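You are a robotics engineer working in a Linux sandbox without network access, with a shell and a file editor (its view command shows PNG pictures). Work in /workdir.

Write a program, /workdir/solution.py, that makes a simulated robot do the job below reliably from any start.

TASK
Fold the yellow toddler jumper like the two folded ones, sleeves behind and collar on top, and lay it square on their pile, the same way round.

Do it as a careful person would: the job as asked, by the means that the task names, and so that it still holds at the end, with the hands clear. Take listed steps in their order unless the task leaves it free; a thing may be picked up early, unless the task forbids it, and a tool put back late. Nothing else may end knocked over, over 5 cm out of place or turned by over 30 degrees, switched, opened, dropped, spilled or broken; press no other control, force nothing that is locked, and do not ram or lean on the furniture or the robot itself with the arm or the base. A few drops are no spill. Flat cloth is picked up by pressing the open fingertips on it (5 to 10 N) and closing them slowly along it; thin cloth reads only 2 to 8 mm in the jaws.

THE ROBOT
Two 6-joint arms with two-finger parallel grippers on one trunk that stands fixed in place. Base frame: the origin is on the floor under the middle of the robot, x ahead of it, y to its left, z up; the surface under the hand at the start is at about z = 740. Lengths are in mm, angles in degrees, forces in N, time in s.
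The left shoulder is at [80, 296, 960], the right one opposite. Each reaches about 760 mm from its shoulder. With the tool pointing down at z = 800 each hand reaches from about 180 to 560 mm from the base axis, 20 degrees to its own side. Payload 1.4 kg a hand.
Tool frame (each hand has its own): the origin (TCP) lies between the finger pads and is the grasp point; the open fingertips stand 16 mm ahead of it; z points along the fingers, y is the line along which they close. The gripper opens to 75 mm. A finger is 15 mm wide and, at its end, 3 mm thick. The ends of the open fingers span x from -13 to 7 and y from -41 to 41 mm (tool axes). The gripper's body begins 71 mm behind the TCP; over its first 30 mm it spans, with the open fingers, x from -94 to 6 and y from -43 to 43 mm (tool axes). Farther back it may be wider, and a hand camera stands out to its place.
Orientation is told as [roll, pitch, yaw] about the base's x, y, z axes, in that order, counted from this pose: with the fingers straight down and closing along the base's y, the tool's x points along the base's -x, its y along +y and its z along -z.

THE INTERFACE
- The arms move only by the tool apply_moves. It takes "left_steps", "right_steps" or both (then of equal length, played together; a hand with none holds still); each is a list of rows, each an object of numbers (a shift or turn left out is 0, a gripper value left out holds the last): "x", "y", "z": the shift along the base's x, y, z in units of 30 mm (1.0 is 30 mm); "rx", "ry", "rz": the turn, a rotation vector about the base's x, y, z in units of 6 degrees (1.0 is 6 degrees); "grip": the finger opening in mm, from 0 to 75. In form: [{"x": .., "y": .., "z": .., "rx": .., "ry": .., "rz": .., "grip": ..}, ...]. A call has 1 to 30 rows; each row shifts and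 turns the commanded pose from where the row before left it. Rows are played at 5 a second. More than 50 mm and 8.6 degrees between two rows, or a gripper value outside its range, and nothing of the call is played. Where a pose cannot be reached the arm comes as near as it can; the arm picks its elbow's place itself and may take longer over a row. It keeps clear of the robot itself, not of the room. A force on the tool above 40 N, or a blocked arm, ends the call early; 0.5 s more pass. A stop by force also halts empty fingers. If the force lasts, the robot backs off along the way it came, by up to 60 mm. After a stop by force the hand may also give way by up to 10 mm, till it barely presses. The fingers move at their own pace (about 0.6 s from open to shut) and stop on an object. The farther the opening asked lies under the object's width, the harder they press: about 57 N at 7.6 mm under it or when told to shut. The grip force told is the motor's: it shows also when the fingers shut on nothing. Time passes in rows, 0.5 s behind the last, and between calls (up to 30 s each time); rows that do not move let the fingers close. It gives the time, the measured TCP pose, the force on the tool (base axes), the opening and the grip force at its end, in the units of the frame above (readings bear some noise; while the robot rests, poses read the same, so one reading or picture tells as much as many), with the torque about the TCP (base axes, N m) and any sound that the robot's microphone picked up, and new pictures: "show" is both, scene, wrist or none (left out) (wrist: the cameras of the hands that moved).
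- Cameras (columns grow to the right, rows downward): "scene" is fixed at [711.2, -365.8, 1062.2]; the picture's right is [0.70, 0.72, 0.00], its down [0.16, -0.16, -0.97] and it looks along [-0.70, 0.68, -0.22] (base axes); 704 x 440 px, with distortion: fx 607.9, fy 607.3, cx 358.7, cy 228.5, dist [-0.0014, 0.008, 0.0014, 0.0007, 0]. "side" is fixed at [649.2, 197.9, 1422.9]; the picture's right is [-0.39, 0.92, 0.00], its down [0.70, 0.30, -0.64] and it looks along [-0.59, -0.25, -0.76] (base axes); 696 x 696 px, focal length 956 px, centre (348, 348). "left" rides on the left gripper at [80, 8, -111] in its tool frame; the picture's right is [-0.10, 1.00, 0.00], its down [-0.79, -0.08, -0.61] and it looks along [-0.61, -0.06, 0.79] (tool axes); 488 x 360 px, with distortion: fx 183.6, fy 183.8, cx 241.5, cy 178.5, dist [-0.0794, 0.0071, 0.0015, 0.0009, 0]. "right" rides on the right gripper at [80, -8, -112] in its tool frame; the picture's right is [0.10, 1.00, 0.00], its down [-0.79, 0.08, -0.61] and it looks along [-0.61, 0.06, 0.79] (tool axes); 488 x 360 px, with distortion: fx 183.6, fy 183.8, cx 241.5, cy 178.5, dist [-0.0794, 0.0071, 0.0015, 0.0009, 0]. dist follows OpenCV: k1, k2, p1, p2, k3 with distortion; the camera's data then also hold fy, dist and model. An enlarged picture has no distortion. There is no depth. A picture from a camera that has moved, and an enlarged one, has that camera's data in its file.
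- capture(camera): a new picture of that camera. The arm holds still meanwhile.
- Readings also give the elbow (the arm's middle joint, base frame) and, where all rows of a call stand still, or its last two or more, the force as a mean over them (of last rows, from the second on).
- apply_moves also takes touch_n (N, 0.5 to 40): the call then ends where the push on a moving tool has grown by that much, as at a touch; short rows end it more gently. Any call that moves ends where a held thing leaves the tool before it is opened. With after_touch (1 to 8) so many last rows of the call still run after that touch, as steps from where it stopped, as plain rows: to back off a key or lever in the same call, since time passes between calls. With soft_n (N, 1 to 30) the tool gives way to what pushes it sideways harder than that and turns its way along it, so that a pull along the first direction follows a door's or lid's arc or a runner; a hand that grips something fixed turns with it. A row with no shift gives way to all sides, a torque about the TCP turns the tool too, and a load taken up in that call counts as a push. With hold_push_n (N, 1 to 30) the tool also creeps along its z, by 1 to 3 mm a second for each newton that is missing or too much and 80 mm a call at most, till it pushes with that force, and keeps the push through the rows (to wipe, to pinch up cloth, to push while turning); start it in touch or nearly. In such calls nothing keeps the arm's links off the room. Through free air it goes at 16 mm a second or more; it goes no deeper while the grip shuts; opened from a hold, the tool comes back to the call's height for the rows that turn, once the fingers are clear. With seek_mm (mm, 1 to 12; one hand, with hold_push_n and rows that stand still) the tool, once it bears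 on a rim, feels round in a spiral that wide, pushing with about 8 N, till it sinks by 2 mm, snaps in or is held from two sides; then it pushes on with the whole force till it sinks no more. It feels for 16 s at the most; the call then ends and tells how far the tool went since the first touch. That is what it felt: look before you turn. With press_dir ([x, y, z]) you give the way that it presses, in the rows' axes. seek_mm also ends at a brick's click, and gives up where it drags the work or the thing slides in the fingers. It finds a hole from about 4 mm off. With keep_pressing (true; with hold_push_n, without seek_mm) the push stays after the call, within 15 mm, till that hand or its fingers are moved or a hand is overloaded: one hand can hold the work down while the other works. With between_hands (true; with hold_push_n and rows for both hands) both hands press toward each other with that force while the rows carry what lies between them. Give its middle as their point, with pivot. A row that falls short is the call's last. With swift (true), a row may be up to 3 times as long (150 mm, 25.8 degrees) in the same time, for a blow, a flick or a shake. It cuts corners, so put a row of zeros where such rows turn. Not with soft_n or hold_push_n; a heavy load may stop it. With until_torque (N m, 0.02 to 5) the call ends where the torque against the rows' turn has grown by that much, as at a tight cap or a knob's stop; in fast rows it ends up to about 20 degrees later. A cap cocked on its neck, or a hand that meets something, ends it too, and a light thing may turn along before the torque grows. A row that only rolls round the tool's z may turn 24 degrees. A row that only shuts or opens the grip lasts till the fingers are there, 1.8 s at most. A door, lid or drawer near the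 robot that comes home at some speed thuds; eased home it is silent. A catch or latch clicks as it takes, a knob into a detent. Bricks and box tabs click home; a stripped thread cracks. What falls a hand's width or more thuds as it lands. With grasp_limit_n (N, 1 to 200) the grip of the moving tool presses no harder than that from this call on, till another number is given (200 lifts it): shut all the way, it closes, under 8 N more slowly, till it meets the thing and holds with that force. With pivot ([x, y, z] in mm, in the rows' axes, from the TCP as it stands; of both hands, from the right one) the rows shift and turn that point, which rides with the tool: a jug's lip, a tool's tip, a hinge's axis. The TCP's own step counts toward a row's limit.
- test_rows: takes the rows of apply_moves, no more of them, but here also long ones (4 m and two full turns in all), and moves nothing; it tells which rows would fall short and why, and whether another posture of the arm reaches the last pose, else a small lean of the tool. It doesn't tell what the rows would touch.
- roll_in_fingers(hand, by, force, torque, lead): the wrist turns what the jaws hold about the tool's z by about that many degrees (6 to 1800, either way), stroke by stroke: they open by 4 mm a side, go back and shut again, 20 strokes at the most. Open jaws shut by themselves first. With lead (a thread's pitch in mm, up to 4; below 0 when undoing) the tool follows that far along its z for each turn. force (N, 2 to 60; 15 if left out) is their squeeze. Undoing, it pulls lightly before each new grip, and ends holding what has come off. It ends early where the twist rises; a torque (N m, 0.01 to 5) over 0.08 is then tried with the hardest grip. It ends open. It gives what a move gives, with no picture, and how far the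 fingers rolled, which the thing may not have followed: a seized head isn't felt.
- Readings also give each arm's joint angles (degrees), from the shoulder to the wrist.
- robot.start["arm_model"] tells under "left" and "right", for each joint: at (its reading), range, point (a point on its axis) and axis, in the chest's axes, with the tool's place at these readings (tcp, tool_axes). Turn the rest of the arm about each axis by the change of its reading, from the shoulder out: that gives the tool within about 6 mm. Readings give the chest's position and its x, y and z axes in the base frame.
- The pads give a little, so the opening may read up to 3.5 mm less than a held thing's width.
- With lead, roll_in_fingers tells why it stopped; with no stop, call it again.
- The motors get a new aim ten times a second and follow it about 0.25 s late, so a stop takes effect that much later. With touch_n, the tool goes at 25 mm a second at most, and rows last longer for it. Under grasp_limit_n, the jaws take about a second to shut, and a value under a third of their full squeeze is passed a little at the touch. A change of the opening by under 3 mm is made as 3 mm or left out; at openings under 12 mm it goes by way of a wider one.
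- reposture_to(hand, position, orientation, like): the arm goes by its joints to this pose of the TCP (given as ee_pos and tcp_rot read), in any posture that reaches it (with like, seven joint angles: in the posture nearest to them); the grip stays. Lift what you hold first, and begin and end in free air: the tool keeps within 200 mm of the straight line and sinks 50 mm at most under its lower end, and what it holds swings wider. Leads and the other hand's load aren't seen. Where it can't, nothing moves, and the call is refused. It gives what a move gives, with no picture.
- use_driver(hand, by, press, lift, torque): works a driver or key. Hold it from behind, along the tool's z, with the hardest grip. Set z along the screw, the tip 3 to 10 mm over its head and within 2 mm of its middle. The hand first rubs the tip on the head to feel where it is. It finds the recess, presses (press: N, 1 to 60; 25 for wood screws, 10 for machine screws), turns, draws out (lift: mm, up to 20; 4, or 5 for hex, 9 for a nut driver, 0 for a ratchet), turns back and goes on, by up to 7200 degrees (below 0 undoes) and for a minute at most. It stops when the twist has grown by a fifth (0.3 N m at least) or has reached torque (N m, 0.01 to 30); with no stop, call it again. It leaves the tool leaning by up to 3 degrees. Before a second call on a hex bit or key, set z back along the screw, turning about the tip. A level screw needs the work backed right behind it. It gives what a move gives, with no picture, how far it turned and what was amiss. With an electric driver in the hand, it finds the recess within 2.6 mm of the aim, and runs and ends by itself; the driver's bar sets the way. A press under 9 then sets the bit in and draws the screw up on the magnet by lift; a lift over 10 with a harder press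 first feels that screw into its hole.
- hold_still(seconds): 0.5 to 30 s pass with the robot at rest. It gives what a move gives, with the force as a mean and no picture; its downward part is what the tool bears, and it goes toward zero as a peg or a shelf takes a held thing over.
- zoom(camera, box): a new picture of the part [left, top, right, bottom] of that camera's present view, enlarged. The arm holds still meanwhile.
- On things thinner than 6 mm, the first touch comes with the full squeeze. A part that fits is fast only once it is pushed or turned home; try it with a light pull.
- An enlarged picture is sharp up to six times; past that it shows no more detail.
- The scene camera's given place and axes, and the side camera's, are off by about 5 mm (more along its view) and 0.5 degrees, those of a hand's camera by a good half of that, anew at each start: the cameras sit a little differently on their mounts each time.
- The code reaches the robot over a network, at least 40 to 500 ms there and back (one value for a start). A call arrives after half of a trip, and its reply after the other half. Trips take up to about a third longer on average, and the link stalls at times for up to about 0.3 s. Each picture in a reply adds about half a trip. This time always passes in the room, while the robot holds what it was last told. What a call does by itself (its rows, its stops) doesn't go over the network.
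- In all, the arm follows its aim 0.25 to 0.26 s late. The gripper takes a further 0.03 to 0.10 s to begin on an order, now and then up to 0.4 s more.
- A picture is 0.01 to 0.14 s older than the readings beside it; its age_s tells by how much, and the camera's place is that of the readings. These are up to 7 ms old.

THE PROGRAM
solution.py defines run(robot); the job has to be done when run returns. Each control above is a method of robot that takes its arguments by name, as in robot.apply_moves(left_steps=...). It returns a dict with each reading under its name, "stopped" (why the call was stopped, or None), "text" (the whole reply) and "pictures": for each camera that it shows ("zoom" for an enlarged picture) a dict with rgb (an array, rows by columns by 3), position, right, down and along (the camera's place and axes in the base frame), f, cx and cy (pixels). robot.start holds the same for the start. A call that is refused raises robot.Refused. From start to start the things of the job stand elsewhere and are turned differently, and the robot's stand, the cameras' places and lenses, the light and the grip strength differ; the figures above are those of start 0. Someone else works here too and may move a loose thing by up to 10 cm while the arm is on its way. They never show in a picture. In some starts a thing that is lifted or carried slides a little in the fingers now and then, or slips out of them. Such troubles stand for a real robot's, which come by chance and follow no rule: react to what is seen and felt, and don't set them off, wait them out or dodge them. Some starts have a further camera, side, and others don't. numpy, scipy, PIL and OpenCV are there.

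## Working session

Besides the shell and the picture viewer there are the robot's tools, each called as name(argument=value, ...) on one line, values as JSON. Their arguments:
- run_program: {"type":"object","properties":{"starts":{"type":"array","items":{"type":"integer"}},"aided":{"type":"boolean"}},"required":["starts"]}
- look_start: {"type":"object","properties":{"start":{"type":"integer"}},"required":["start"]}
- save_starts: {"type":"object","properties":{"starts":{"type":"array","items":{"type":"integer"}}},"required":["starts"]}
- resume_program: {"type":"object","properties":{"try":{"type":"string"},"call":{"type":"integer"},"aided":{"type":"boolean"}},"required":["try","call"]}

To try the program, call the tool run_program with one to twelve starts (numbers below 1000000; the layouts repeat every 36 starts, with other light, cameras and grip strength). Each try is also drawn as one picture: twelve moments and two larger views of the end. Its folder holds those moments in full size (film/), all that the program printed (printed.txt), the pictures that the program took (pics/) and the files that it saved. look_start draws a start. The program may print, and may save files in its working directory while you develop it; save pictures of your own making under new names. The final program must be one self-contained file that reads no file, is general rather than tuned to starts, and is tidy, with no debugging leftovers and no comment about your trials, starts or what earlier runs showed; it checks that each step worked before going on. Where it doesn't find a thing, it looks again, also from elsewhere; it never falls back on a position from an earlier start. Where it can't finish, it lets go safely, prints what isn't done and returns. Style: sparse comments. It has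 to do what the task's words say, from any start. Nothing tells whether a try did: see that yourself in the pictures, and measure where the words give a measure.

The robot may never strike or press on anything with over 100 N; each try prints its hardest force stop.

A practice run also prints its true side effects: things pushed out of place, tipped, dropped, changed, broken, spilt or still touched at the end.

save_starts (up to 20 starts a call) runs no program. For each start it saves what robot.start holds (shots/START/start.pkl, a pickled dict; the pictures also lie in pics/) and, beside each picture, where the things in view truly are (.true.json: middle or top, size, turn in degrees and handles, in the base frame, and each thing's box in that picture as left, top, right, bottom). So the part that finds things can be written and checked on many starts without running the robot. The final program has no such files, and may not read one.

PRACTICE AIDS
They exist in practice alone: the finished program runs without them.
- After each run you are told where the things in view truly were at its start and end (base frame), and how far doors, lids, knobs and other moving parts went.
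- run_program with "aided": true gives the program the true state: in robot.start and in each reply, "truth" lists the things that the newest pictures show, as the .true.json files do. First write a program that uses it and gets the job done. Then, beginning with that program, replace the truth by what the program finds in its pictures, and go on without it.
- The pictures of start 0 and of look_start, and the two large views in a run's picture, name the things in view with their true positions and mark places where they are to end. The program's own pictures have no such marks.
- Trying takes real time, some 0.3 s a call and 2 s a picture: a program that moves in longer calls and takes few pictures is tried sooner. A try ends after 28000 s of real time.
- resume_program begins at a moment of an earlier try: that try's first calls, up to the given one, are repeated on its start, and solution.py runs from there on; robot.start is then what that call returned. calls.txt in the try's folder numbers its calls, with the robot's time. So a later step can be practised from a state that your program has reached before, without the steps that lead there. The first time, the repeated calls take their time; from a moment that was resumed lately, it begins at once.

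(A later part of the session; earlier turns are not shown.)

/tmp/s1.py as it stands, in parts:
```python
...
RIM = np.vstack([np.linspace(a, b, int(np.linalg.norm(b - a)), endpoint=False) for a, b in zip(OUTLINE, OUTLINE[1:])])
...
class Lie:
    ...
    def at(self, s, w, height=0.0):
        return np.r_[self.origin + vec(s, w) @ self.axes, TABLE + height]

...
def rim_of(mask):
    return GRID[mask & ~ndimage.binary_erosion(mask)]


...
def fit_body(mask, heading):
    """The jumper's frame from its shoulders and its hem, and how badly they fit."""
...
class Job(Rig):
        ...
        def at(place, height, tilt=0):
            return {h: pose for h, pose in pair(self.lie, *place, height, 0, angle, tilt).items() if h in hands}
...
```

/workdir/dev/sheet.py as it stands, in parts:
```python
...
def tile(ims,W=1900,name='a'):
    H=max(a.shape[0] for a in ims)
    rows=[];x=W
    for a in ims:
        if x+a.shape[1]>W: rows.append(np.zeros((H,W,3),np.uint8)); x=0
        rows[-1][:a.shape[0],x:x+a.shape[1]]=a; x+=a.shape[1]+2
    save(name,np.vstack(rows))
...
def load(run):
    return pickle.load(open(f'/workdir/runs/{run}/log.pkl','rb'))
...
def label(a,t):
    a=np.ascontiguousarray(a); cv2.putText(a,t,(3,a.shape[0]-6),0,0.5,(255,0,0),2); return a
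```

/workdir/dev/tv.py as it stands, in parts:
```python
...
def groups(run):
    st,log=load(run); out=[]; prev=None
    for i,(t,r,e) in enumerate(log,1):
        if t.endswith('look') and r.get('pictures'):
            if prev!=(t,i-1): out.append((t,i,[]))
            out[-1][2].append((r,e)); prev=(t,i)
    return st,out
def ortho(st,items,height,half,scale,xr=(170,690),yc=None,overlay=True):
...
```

run_program(starts=[136,144,156,511,512,132,178,175,160,505,157,149], aided=true)

```text
start 136: the program ran to its end; ended at 258 s after 89 calls; force stops 0; side effects: none; picture: runs/039_start136/film.png
truly, at the start (base frame, mm): yellow toddler jumper middle [463.0, 50.0, 742.0], its own corners (two of the hem, then the upper outer ends) [[362.0, 403.0, 746.0], [362.0, -303.0, 746.0], [605.0, -115.0, 741.0], [605.0, 214.0, 741.0]], the middle of its top edge [646.0, 50.0, 742.0], 100% lying open; folded toddler jumper middle [402.0, -454.0, 778.0], turned -89.0 degrees; folded toddler jumper middle [396.0, -447.0, 753.0], turned -91.0 degrees
truly, at the end (base frame, mm): yellow toddler jumper middle [532.0, 20.0, 754.0], its own corners (two of the hem, then the upper outer ends) [[541.0, 47.0, 745.0], [561.0, -44.0, 750.0], [618.0, 16.0, 746.0], [606.0, 79.0, 752.0]], the middle of its top edge [642.0, 50.0, 742.0], 25% lying open; folded toddler jumper middle [402.0, -454.0, 778.0], turned -89.0 degrees; folded toddler jumper middle [396.0, -447.0, 753.0], turned -91.0 degrees
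FAILED 89 KeyError('end') ['stop']

start 144: the program ran to its end; ended at 225 s after 91 calls; force stops 0; side effects: none; picture: runs/039_start144/film.png
truly, at the start (base frame, mm): yellow toddler jumper middle [359.0, 101.0, 742.0], its own corners (two of the hem, then the upper outer ends) [[259.0, 454.0, 746.0], [257.0, -252.0, 746.0], [500.0, -64.0, 741.0], [501.0, 265.0, 741.0]], the middle of its top edge [542.0, 100.0, 742.0], 100% lying open
truly, at the end (base frame, mm): yellow toddler jumper middle [524.0, 22.0, 754.0], its own corners (two of the hem, then the upper outer ends) [[522.0, 94.0, 752.0], [523.0, -61.0, 758.0], [618.0, 4.0, 744.0], [608.0, 71.0, 743.0]], the middle of its top edge [637.0, 46.0, 749.0], 25% lying open; folded toddler jumper middle [302.0, -454.0, 778.0], turned -89.0 degrees; folded toddler jumper middle [296.0, -447.0, 753.0], turned -91.0 degrees
FAILED 91 KeyError('end') ['stop']

start 156: the program ran to its end; ended at 204 s after 69 calls; force stops 0; side effects: none; picture: runs/039_start156/film.png
truly, at the start (base frame, mm): yellow toddler jumper middle [463.0, 50.0, 742.0], its own corners (two of the hem, then the upper outer ends) [[362.0, 403.0, 746.0], [362.0, -303.0, 746.0], [605.0, -115.0, 741.0], [605.0, 214.0, 741.0]], the middle of its top edge [646.0, 50.0, 742.0], 100% lying open
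truly, at the end (base frame, mm): yellow toddler jumper middle [513.0, 12.0, 755.0], its own corners (two of the hem, then the upper outer ends) [[486.0, 106.0, 752.0], [553.0, -33.0, 747.0], [605.0, -19.0, 744.0], [581.0, 91.0, 752.0]], the middle of its top edge [628.0, 26.0, 742.0], 26% lying open; folded toddler jumper middle [402.0, -454.0, 778.0], turned -89.0 degrees; folded toddler jumper middle [396.0, -447.0, 753.0], turned -91.0 degrees
FAILED 69 KeyError('end') ['stop']

start 511: the program ran to its end; ended at 192 s after 80 calls; force stops 0; side effects: none; picture: runs/039_start511/film.png
truly, at the start (base frame, mm): yellow toddler jumper middle [413.0, 50.0, 742.0], its own corners (two of the hem, then the upper outer ends) [[312.0, 403.0, 746.0], [312.0, -303.0, 746.0], [555.0, -115.0, 741.0], [555.0, 214.0, 741.0]], the middle of its top edge [596.0, 50.0, 742.0], 100% lying open; folded toddler jumper middle [352.0, -454.0, 778.0], turned -89.0 degrees; folded toddler jumper middle [346.0, -447.0, 753.0], turned -91.0 degrees
truly, at the end (base frame, mm): yellow toddler jumper middle [528.0, 14.0, 755.0], its own corners (two of the hem, then the upper outer ends) [[539.0, 85.0, 751.0], [565.0, -33.0, 747.0], [620.0, -18.0, 748.0], [604.0, 77.0, 748.0]], the middle of its top edge [643.0, 36.0, 742.0], 25% lying open; folded toddler jumper middle [352.0, -454.0, 778.0], turned -89.0 degrees; folded toddler jumper middle [346.0, -447.0, 753.0], turned -91.0 degrees
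FAILED 80 KeyError('end') ['stop']

start 512: the program ran to its end; ended at 237 s after 88 calls; force stops 0; side effects: none; picture: runs/039_start512/film.png
truly, at the start (base frame, mm): yellow toddler jumper middle [413.0, 0.0, 742.0], its own corners (two of the hem, then the upper outer ends) [[312.0, 353.0, 746.0], [312.0, -353.0, 746.0], [555.0, -165.0, 741.0], [555.0, 164.0, 741.0]], the middle of its top edge [596.0, 0.0, 742.0], 100% lying open; folded toddler jumper middle [352.0, -504.0, 778.0], turned -89.0 degrees; folded toddler jumper middle [346.0, -497.0, 753.0], turned -91.0 degrees
truly, at the end (base frame, mm): yellow toddler jumper middle [527.0, 18.0, 755.0], its own corners (two of the hem, then the upper outer ends) [[515.0, 80.0, 758.0], [555.0, -47.0, 753.0], [616.0, 10.0, 748.0], [588.0, 93.0, 745.0]], the middle of its top edge [640.0, 50.0, 742.0], 26% lying open; folded toddler jumper middle [352.0, -504.0, 778.0], turned -89.0 degrees; folded toddler jumper middle [346.0, -497.0, 753.0], turned -91.0 degrees
FAILED 88 KeyError('end') ['stop']

start 132: the program ran to its end; ended at 195 s after 80 calls; force stops 0; side effects: none; picture: runs/039_start132/film.png
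truly, at the start (base frame, mm): yellow toddler jumper middle [413.0, 0.0, 742.0], its own corners (two of the hem, then the upper outer ends) [[312.0, 353.0, 746.0], [312.0, -353.0, 746.0], [555.0, -165.0, 741.0], [555.0, 164.0, 741.0]], the middle of its top edge [596.0, 0.0, 742.0], 100% lying open
truly, at the end (base frame, mm): yellow toddler jumper middle [518.0, 20.0, 755.0], its own corners (two of the hem, then the upper outer ends) [[498.0, 98.0, 759.0], [565.0, -34.0, 756.0], [603.0, 3.0, 745.0], [578.0, 84.0, 745.0]], the middle of its top edge [629.0, 48.0, 742.0], 24% lying open; folded toddler jumper middle [352.0, -504.0, 778.0], turned -89.0 degrees; folded toddler jumper middle [346.0, -497.0, 753.0], turned -91.0 degrees
FAILED 80 KeyError('end') ['stop']

start 178: the program ran to its end; ended at 227 s after 80 calls; force stops 0; side effects: none; picture: runs/039_start178/film.png
truly, at the start (base frame, mm): yellow toddler jumper middle [363.0, -50.0, 742.0], its own corners (two of the hem, then the upper outer ends) [[262.0, 303.0, 746.0], [262.0, -403.0, 746.0], [505.0, -214.0, 741.0], [505.0, 114.0, 741.0]], the middle of its top edge [546.0, -50.0, 742.0], 100% lying open; folded toddler jumper middle [302.0, -554.0, 778.0], turned -89.0 degrees; folded toddler jumper middle [296.0, -547.0, 753.0], turned -91.0 degrees
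truly, at the end (base frame, mm): yellow toddler jumper middle [532.0, 17.0, 755.0], its own corners (two of the hem, then the upper outer ends) [[504.0, 109.0, 756.0], [574.0, -45.0, 756.0], [632.0, 6.0, 746.0], [585.0, 89.0, 745.0]], the middle of its top edge [643.0, 47.0, 742.0], 25% lying open
FAILED 80 KeyError('end') ['stop']

start 175: the program ran to its end; ended at 239 s after 97 calls; force stops 0; side effects: none; picture: runs/039_start175/film.png
truly, at the start (base frame, mm): yellow toddler jumper middle [363.0, 50.0, 742.0], its own corners (two of the hem, then the upper outer ends) [[262.0, 403.0, 746.0], [262.0, -303.0, 746.0], [505.0, -114.0, 741.0], [505.0, 214.0, 741.0]], the middle of its top edge [546.0, 50.0, 742.0], 100% lying open; folded toddler jumper middle [302.0, -454.0, 778.0], turned -89.0 degrees
truly, at the end (base frame, mm): yellow toddler jumper middle [533.0, 20.0, 754.0], its own corners (two of the hem, then the upper outer ends) [[537.0, 75.0, 753.0], [576.0, -34.0, 750.0], [611.0, -20.0, 746.0], [611.0, 93.0, 744.0]], the middle of its top edge [646.0, 39.0, 742.0], 26% lying open; folded toddler jumper middle [302.0, -454.0, 778.0], turned -89.0 degrees; folded toddler jumper middle [296.0, -447.0, 753.0], turned -91.0 degrees
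FAILED 97 KeyError('end') ['stop']

start 160: the program ran to its end; ended at 202 s after 69 calls; force stops 0; side effects: none; picture: runs/039_start160/film.png
truly, at the start (base frame, mm): yellow toddler jumper middle [413.0, 50.0, 742.0], its own corners (two of the hem, then the upper outer ends) [[312.0, 403.0, 746.0], [312.0, -303.0, 746.0], [555.0, -115.0, 741.0], [555.0, 214.0, 741.0]], the middle of its top edge [596.0, 50.0, 742.0], 100% lying open; folded toddler jumper middle [352.0, -454.0, 778.0], turned -89.0 degrees; folded toddler jumper middle [346.0, -447.0, 753.0], turned -91.0 degrees
truly, at the end (base frame, mm): yellow toddler jumper middle [520.0, 29.0, 755.0], its own corners (two of the hem, then the upper outer ends) [[539.0, 77.0, 747.0], [524.0, -54.0, 758.0], [611.0, 0.0, 742.0], [589.0, 95.0, 747.0]], the middle of its top edge [636.0, 56.0, 742.0], 26% lying open; folded toddler jumper middle [352.0, -454.0, 778.0], turned -89.0 degrees; folded toddler jumper middle [346.0, -447.0, 753.0], turned -91.0 degrees
FAILED 69 KeyError('end') ['stop']

start 505: the program ran to its end; ended at 251 s after 89 calls; force stops 0; side effects: none; picture: runs/039_start505/film.png
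truly, at the start (base frame, mm): yellow toddler jumper middle [442.0, 12.0, 742.0], its own corners (two of the hem, then the upper outer ends) [[362.0, 371.0, 746.0], [320.0, -334.0, 746.0], [574.0, -160.0, 741.0], [593.0, 168.0, 741.0]], the middle of its top edge [625.0, 1.0, 742.0], 100% lying open; folded toddler jumper middle [352.0, -554.0, 778.0], turned -89.0 degrees; folded toddler jumper middle [346.0, -547.0, 753.0], turned -91.0 degrees
truly, at the end (base frame, mm): yellow toddler jumper middle [510.0, 20.0, 755.0], its own corners (two of the hem, then the upper outer ends) [[531.0, 93.0, 753.0], [551.0, -48.0, 756.0], [583.0, -18.0, 745.0], [580.0, 91.0, 750.0]], the middle of its top edge [618.0, 29.0, 742.0], 25% lying open
FAILED 89 KeyError('end') ['stop']

start 157: the program ran to its end; ended at 197 s after 80 calls; force stops 0; side effects: none; picture: runs/039_start157/film.png
truly, at the start (base frame, mm): yellow toddler jumper middle [413.0, -50.0, 742.0], its own corners (two of the hem, then the upper outer ends) [[312.0, 303.0, 746.0], [312.0, -403.0, 746.0], [555.0, -215.0, 741.0], [555.0, 114.0, 741.0]], the middle of its top edge [596.0, -50.0, 742.0], 100% lying open; folded toddler jumper middle [352.0, -554.0, 778.0], turned -89.0 degrees
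truly, at the end (base frame, mm): yellow toddler jumper middle [525.0, 16.0, 755.0], its own corners (two of the hem, then the upper outer ends) [[533.0, 45.0, 747.0], [551.0, -25.0, 745.0], [609.0, -6.0, 759.0], [597.0, 78.0, 759.0]], the middle of its top edge [636.0, 32.0, 742.0], 25% lying open
FAILED 80 KeyError('end') ['stop']

start 149: the program ran to its end; ended at 201 s after 78 calls; force stops 0; side effects: none; picture: runs/039_start149/film.png
truly, at the start (base frame, mm): yellow toddler jumper middle [380.0, 68.0, 742.0], its own corners (two of the hem, then the upper outer ends) [[299.0, 426.0, 746.0], [260.0, -279.0, 746.0], [512.0, -104.0, 741.0], [531.0, 224.0, 741.0]], the middle of its top edge [563.0, 58.0, 742.0], 100% lying open; folded toddler jumper middle [302.0, -504.0, 778.0], turned -89.0 degrees; folded toddler jumper middle [296.0, -497.0, 753.0], turned -91.0 degrees
truly, at the end (base frame, mm): yellow toddler jumper middle [524.0, 22.0, 754.0], its own corners (two of the hem, then the upper outer ends) [[542.0, 87.0, 745.0], [552.0, -9.0, 747.0], [617.0, 5.0, 748.0], [601.0, 87.0, 745.0]], the middle of its top edge [639.0, 49.0, 742.0], 26% lying open; folded toddler jumper middle [302.0, -504.0, 778.0], turned -89.0 degrees; folded toddler jumper middle [296.0, -497.0, 753.0], turned -91.0 degrees
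FAILED 78 KeyError('end') ['stop']
```

```bash
cd /workdir/dev; S=136,144,156,511,512,132,178,175,160,505,157,149; for s in ${S//,/ }; do echo $s $(grep "NOTE" ../runs/039_start$s/log.txt | grep "variant\|held fold\|widths\|turn in\|cuff\|packet\|STOP" | sed 's/NOTE //; s/widths //; s/turn in //; s/, /,/g; s/middle //; s/variant //' | awk '!(/^\[\[/ && !seen++)' | tr '\n' ';' | cut -c1-760); done; cat > t61.py <<'E'
import sys,pickle
exec(open('tv.py').read().split("if __name__")[0])
n=sys.argv[1]; rows=[[],[],[],[]]
for s in sys.argv[2].split(','):
    run=f'{n}_start{s}'; st,gs=groups(run); sv=[g for g in gs if 'survey' in g[0]]
    k=[i for i,g in enumerate(gs) if 'turn_in' in g[0]][0]; before=[g for g in gs[:k] if 'survey' in g[0]]
    for row,(g,z) in zip(rows,((sv[2],5),(before[-1],5),(sv[-2],7),(sv[-1],18))): row.append(label(ortho(st,g[2],z,225,1.4,None,overlay=False),s))
tile(sum(rows,[]),1950)
E
python3 t61.py 039 136,144,511,512,132,178; cp ../v/a.png ../v/b.png; python3 t61.py 039 156,175,160,505,157,149
```

```text
136 [[170,183,209,202,183,169,130],[151,177,186,194,187,166,152]];stroke right 215 197;[[171,182,207,201,182,168,130],[148,180,198,209,204,179,163]];left [170. 209.];held fold 93.7;right [180. 204.];held fold 94.1;[[86,83,83,85,89,92,95],[86,88,87,89,108,96,99]];cuff right [ 23. 242. 118.];[[87,83,83,85,90,93,94],[87,88,89,89,90,93,97]];packet [548. 17.] yaw 11.7 size 177 x 196 out 8;
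144 [[163,183,199,204,185,175,131],[145,173,186,191,174,161,121]];pinch right 195 195;[[161,180,195,204,182,172,128],[151,182,207,213,197,173,125]];left [180. 204.];held fold 90.8;right [180. 216.];held fold 87.6;[[90,85,83,85,99,87,88],[87,86,83,83,87,91,93]];cuff left [ 13. 265. 99.];[[88,85,83,85,88,88,89],[87,88,84,84,87,91,93]];packet [541. 22.] yaw 13.8 size 180 x 187 out 8;
156 [[156,176,197,199,173,157,120],[129,187,199,203,174,154,125]];left [180. 202.];held fold 86.7;right [180. 204.];held fold 94.9;[[98,93,86,86,92,87,87],[93,88,87,86,85,91,91]];packet [530. 23.] yaw 10.8 size 178 x 195 out 7;
511 [[153,177,201,214,199,186,178],[165,181,197,193,167,148,134]];left [180. 210.];held fold 86.4;right [175. 200.];held fold 89.4;[[97,92,85,87,112,91,92],[97,90,87,88,86,85,87]];cuff left [ 25. 245. 117.];[[97,91,86,88,87,91,95],[96,89,87,86,87,86,87]];packet [544. 18.] yaw 7.7 size 177 x 192 out 10;
512 [[164,192,213,221,204,184,130],[144,186,202,208,197,174,150]];left [180. 219.];held fold 87.9;right [180. 205.];held fold 91.6;[[82,85,83,87,96,91,95],[90,91,88,91,110,93,93]];cuff left [ 19. 225. 107.];cuff right [ 27. 235. 119.];[[83,86,84,85,86,92,96],[91,92,89,89,85,88,91]];packet [544. 20.] yaw 13.2 size 177 x 192 out 12;
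132 [[163,180,201,202,178,165,130],[146,180,197,205,190,167,155]];left [180. 206.];held fold 89.7;right [180. 200.];held fold 90.0;[[88,87,81,84,86,89,89],[88,88,84,84,120,86,88]];cuff right [ 31. 255. 123.];[[93,86,81,84,87,89,89],[88,88,85,85,83,85,85]];packet [533. 21.] yaw 13.1 size 175 x 186 out 7;
178 [[156,179,198,208,188,172,121],[153,183,199,202,182,161,131]];left [180. 205.];held fold 87.5;right [170. 199.];held fold 88.5;[[97,89,80,81,92,85,85],[88,87,83,85,111,89,86]];cuff right [ 23. 262. 112.];[[97,88,81,82,92,85,84],[88,89,83,84,84,86,86]];packet [546. 19.] yaw 14.1 size 175 x 189 out 11;
175 [[158,173,193,196,177,165,123],[155,174,187,195,171,151,125]];stroke right 210 195;[[155,171,191,196,176,163,120],[153,179,198,205,189,157,130]];left [180. 198.];held fold 87.6;right [180. 200.];held fold 86.5;[[99,91,84,85,110,89,87],[92,88,82,82,89,91,91]];cuff left [ 20. 262. 110.];cuff right [ 10. 282. 101.];[[100,92,86,87,91,88,88],[92,90,88,88,87,90,90]];packet [545. 22.] yaw 9.8 size 177 x 195 out 8;
160 [[155,174,191,193,169,153,121],[164,191,209,211,192,175,134]];left [180. 197.];held fold 98.2;right [180. 211.];held fold 90.3;[[84,85,81,85,88,92,94],[87,89,88,90,88,89,89]];packet [537. 29.] yaw 12.0 size 176 x 194 out 7;
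505 [[165,190,214,222,204,190,132],[144,171,182,191,181,164,153]];stroke right 215 194;[[157,178,200,205,186,171,114],[168,192,212,220,207,182,134]];left [180. 206.];held fold 85.4;right [180. 217.];held fold 93.1;[[100,93,89,89,108,91,89],[91,85,83,85,92,95,97]];cuff left [ 18. 255. 109.];[[99,93,88,91,90,92,93],[93,87,84,86,92,97,99]];packet [525. 25.] yaw 11.0 size 170 x 199 out 6;
157 [[163,176,198,199,183,171,132],[146,174,182,180,164,153,122]];pinch right 175 186;[[163,176,198,199,181,170,132],[146,179,199,199,176,157,122]];left [180. 204.];held fold 99.1;right [180. 201.];held fold 102.6;[[88,86,84,88,92,99,102],[83,85,82,84,89,93,95]];packet [539. 21.] yaw 13.8 size 176 x 201 out 11;
149 [[157,190,206,216,195,168,126],[157,167,184,176,164,156,126]];stroke right 170 185;[[152,189,204,214,193,165,123],[158,175,209,203,177,161,131]];left [180. 212.];held fold 85.9;right [180. 213.];held fold 89.5;[[99,90,86,89,92,96,98],[95,92,86,87,89,92,95]];packet [540. 23.] yaw 13.4 size 177 x 196 out 11;
```

View /workdir/v/b.png

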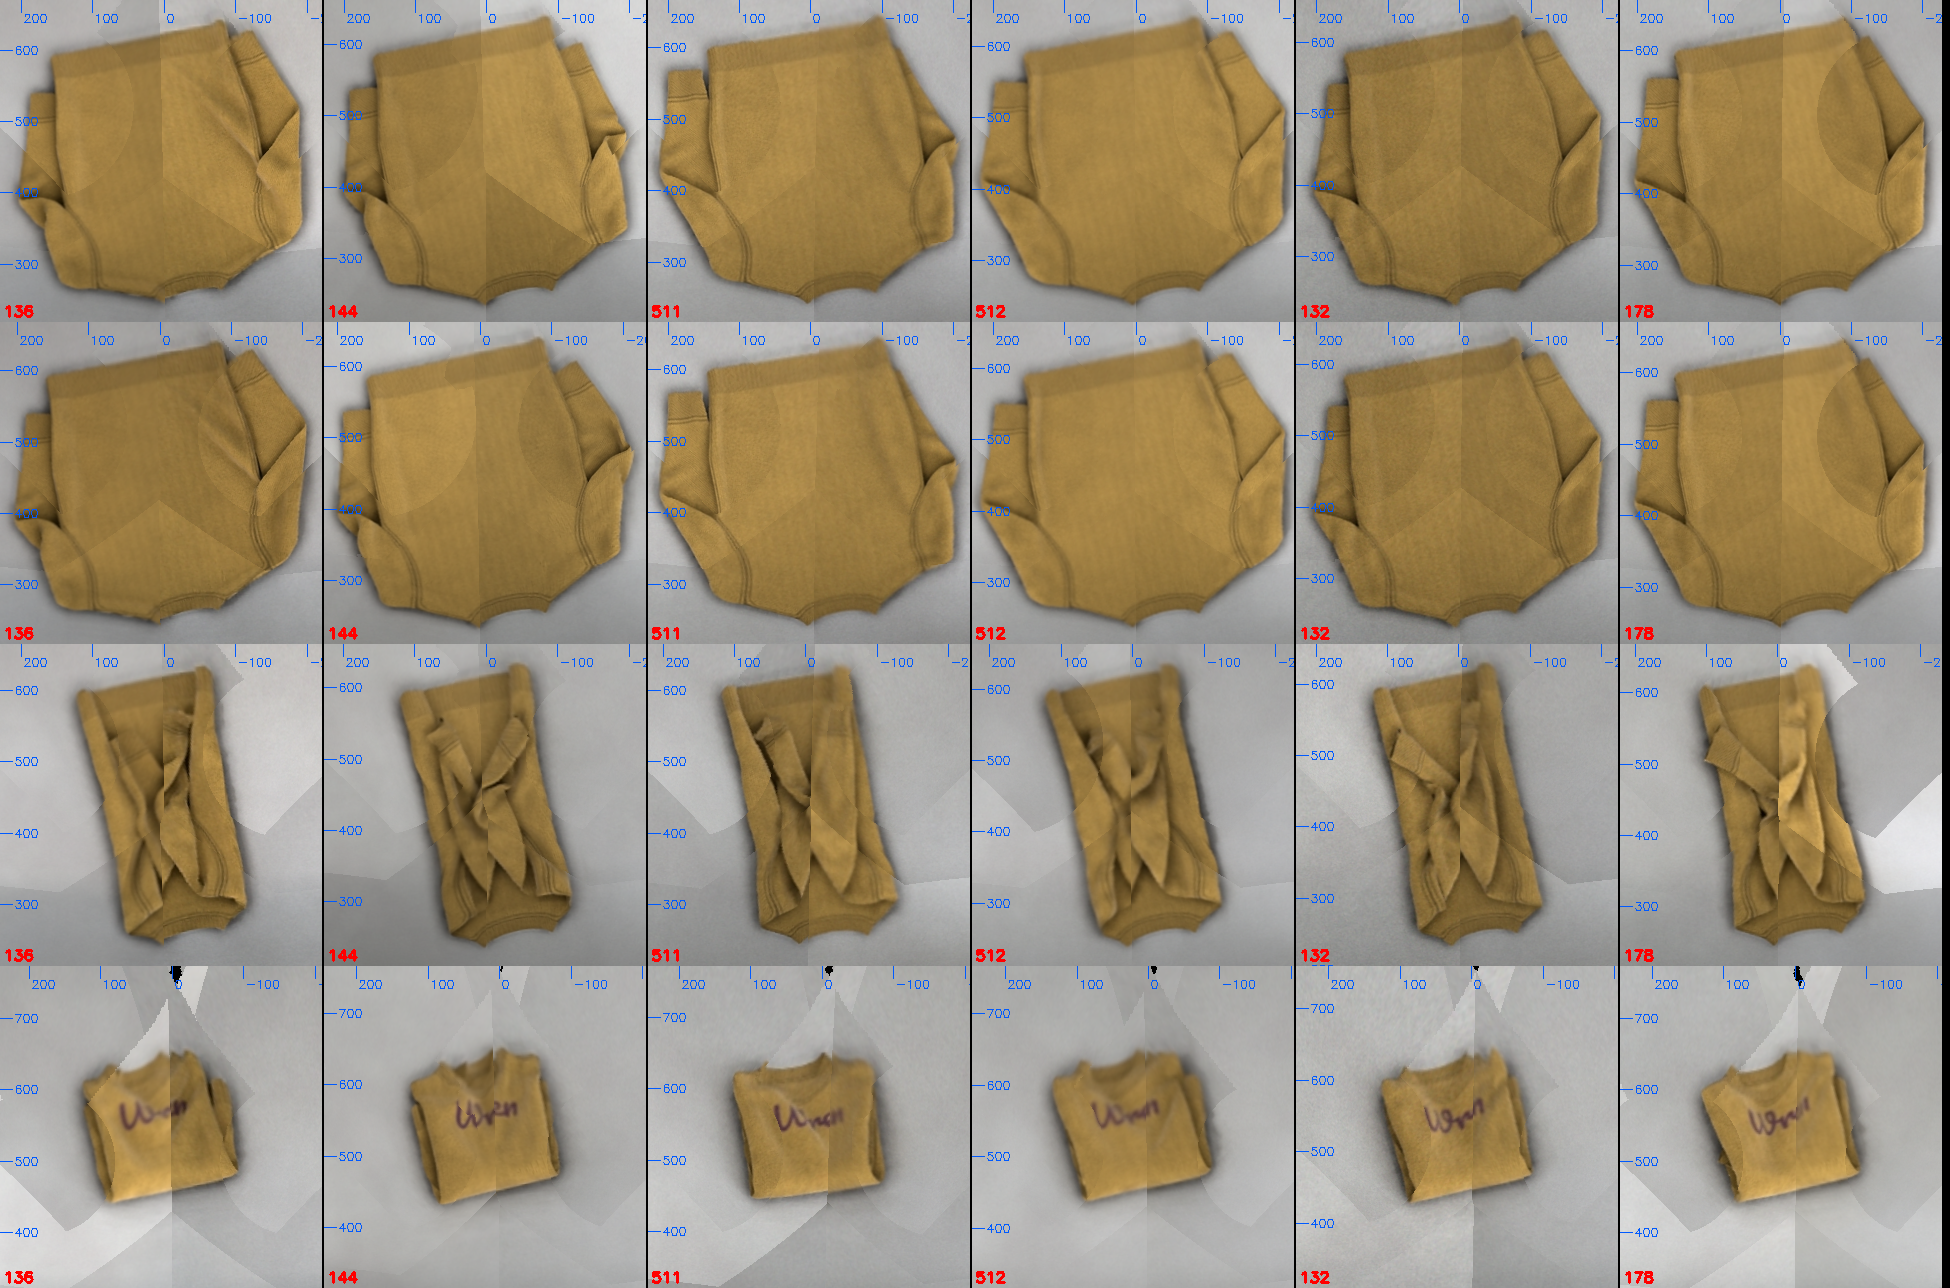

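View /workdir/v/a.png

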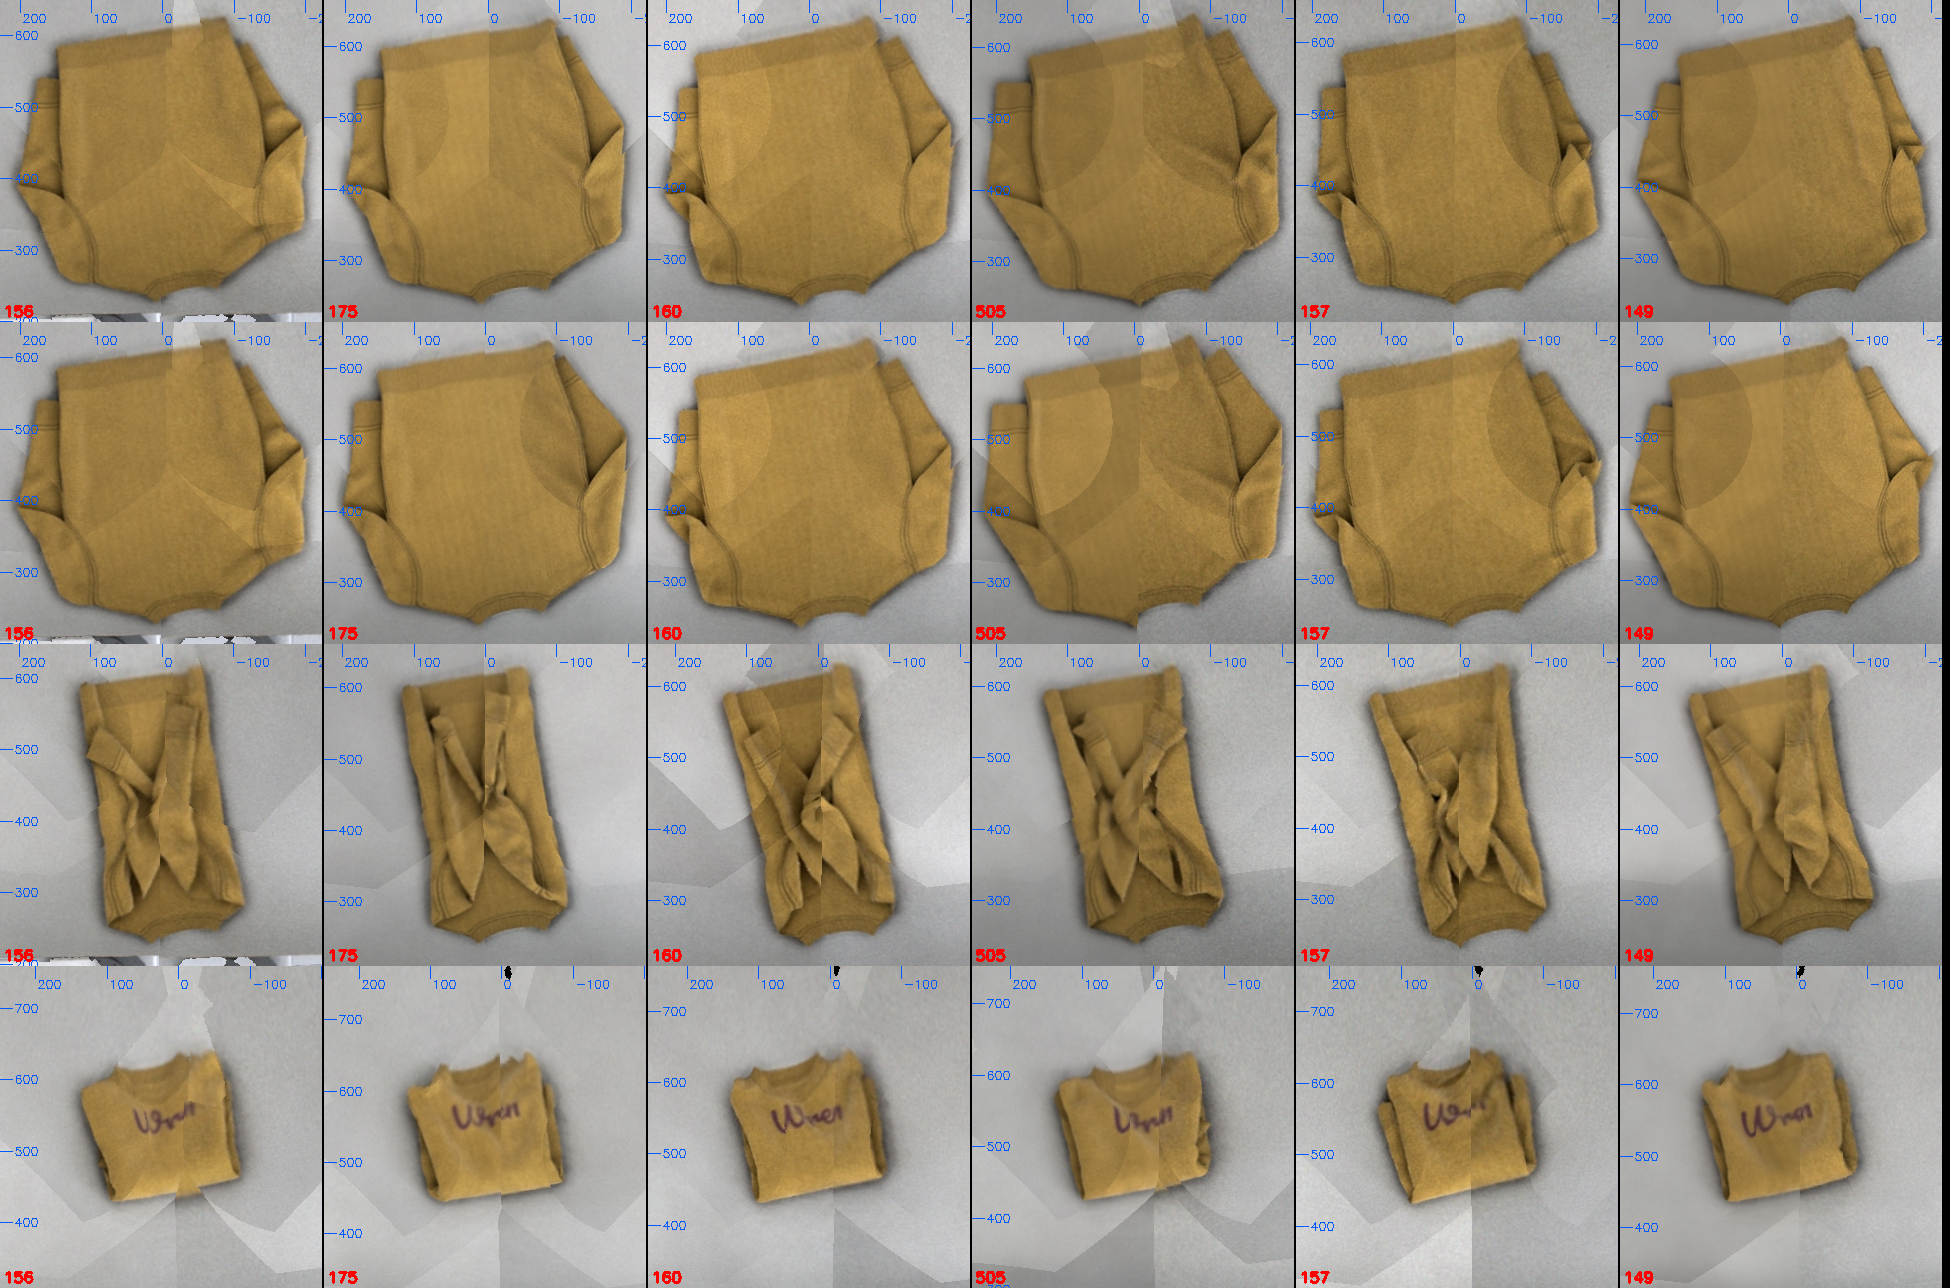

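```bash
cd /workdir/dev; for s in 505 149; do grep -A2 "draw_out" ../runs/039_start$s/log.txt | grep -v "^--\|^    l\|NOTE" | cut -c1-170 | head -20; done
```

```text
#35 draw_out/approach/look apply_moves t=107.3 real 648 
    r 10 tip [ 506.  -184.   816.7] [-0.6, 2.3, 11.7] err [0.7 2.9 2.5] F [3.3, 0.5, 0.5] w 0.0 40.1
#36 draw_out/press apply_moves t=108.8 real 649 
    r 1 tip [ 507.9 -184.2  783.2] [-0.9, 3.9, 11.6] err [2.6 2.7 8.2] F [0.4, -0.4, 0.3] w 0.0 40.3
#37 draw_out/press apply_moves t=111.5 real 667 
    r 9 tip [ 506.1 -184.3  745.6] [-0.9, 5.3, 11.4] err [ 4.7  3.8 12.2] F [1.8, 0.2, 5.8] w 0.0 40.6
#38 draw_out apply_moves t=113.7 real 693 
    r 6 tip [ 512.3 -200.3  744.8] [0.0, 4.4, 11.1] err [ 0.3  6.9 12.1] F [-4.2, 0.2, 3.8] w 0.0 40.3
#39 draw_out/unpress apply_moves t=115.4 real 714 
    r 4 tip [ 515.6 -203.   759.6] [-0.1, 3.9, 11.2] err [-1.6  3.  -3.3] F [0.7, 1.1, -0.7] w 0.0 40.6
#40 draw_out apply_moves t=116.7 real 724 
    r 2 tip [ 518.7 -204.5  810. ] [-0.3, 0.4, 11.2] err [ 1.6  1.4 -3.4] F [0.7, -0.1, 0.7] w 0.0 40.1
#41 survey/look apply_moves t=119.8 real 728 
#35 draw_out/approach/look apply_moves t=99.2 real 677 
    r 10 tip [ 464.4 -168.1  813.8] [-1.1, -4.0, 13.4] err [0.4 1.5 2.1] F [0.4, 0.0, 0.5] w 0.0 39.7
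#36 draw_out/press apply_moves t=100.4 real 678 
    r 1 tip [ 464.5 -168.5  773. ] [-1.1, -3.9, 13.4] err [0.4 1.2 1.4] F [0.1, -0.5, -0.1] w 0.0 39.0
#37 draw_out/press apply_moves t=103.0 real 697 
    r 9 tip [ 464.1 -167.6  742.2] [-1.2, -4.0, 13.3] err [ 3.3  3.4 11. ] F [-1.2, 0.1, 4.6] w 0.0 39.4
#38 draw_out apply_moves t=104.9 real 720 
    r 6 tip [ 475.4 -193.9  741.9] [-0.8, -3.5, 13.1] err [ 0.3  6.3 11. ] F [-1.5, 1.3, 3.5] w 0.0 39.1
#39 draw_out/unpress apply_moves t=106.5 real 741 
    r 4 tip [ 475.  -196.1  755.2] [-0.8, -2.9, 13.0] err [-3.8  3.2 -4.6] F [0.6, 0.8, -0.1] w 0.0 39.5
#40 draw_out apply_moves t=107.6 real 746 
    r 2 tip [ 475.5 -196.7  808.3] [-0.9, -3.0, 13.1] err [-3.   2.7 -3.5] F [-2.4, 0.0, 0.1] w 0.0 38.8
#41 survey/look apply_moves t=109.8 real 750 
```

```bash
cd /workdir/dev; OMP_NUM_THREADS=1 python3 t56.py 039; cat > t62.py <<'E'
import sys,pickle
exec(open('tv.py').read().split("if __name__")[0])
D=pickle.load(open('masks.pkl','rb')); ims=[]
for a in sys.argv[1].split(','):
    n,s,k=a.split('_'); run=f'{n}_start{s}'; m=D[run]['surveys'][int(k)]; lie,miss=fit_body(m,12)
    st,log=load(run); print(a,lie.numbers.round(1),round(miss,1),[t['neck'] for tag,r,e in log if 'survey' in tag for t in r.get('truth') or [] if 'neck' in t][3*(2+int(k)):][:1],lie.at(7,0).round(),lie.at(370,0).round())
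    im=np.full((440,480,3),255,np.uint8); px=lambda p:(int(240-p[1]),int(670-p[0]))
    for p in rim_of(m): cv2.circle(im,px(p),1,(0,0,0),-1)
    for g in (1,-1):
        for p in RIM[::3]: cv2.circle(im,px(lie.at(p[0],g*p[1])),0,(255,0,0),-1)
    ims.append(label(im,a))
tile(ims,1950)
E
python3 t62.py 039_505_0,039_505_1,039_136_0,039_136_1,039_175_0,039_175_1,039_149_0,039_149_1
```

```text
039_505_0 [255.2 -44.2  11.4] 1.2 [[258.0, -46.0, 742.0]] [262. -43. 740.] [618.  29. 740.]
039_505_1 [259.7 -31.7  12.2] 1.8 [[258.0, -46.0, 742.0]] [266. -30. 740.] [621.  46. 740.]
039_136_0 [260.9 -34.8  10.7] 1.2 [[266.0, -34.0, 742.0]] [268. -34. 740.] [624.  34. 740.]
039_136_1 [260.1 -35.4  10.5] 1.2 [[266.0, -34.0, 742.0]] [267. -34. 740.] [624.  32. 740.]
039_175_0 [257.8 -28.6  10. ] 1.5 [[264.0, -32.0, 742.0]] [265. -27. 740.] [622.  36. 740.]
039_175_1 [258.2 -29.6   9.8] 1.4 [[264.0, -33.0, 742.0]] [265. -28. 740.] [623.  34. 740.]
039_149_0 [253.2 -42.4  11.6] 0.8 [[258.0, -42.0, 742.0]] [260. -41. 740.] [616.  32. 740.]
039_149_1 [253.1 -41.8  11.8] 0.7 [[259.0, -42.0, 742.0]] [260. -40. 740.] [615.  34. 740.]
```

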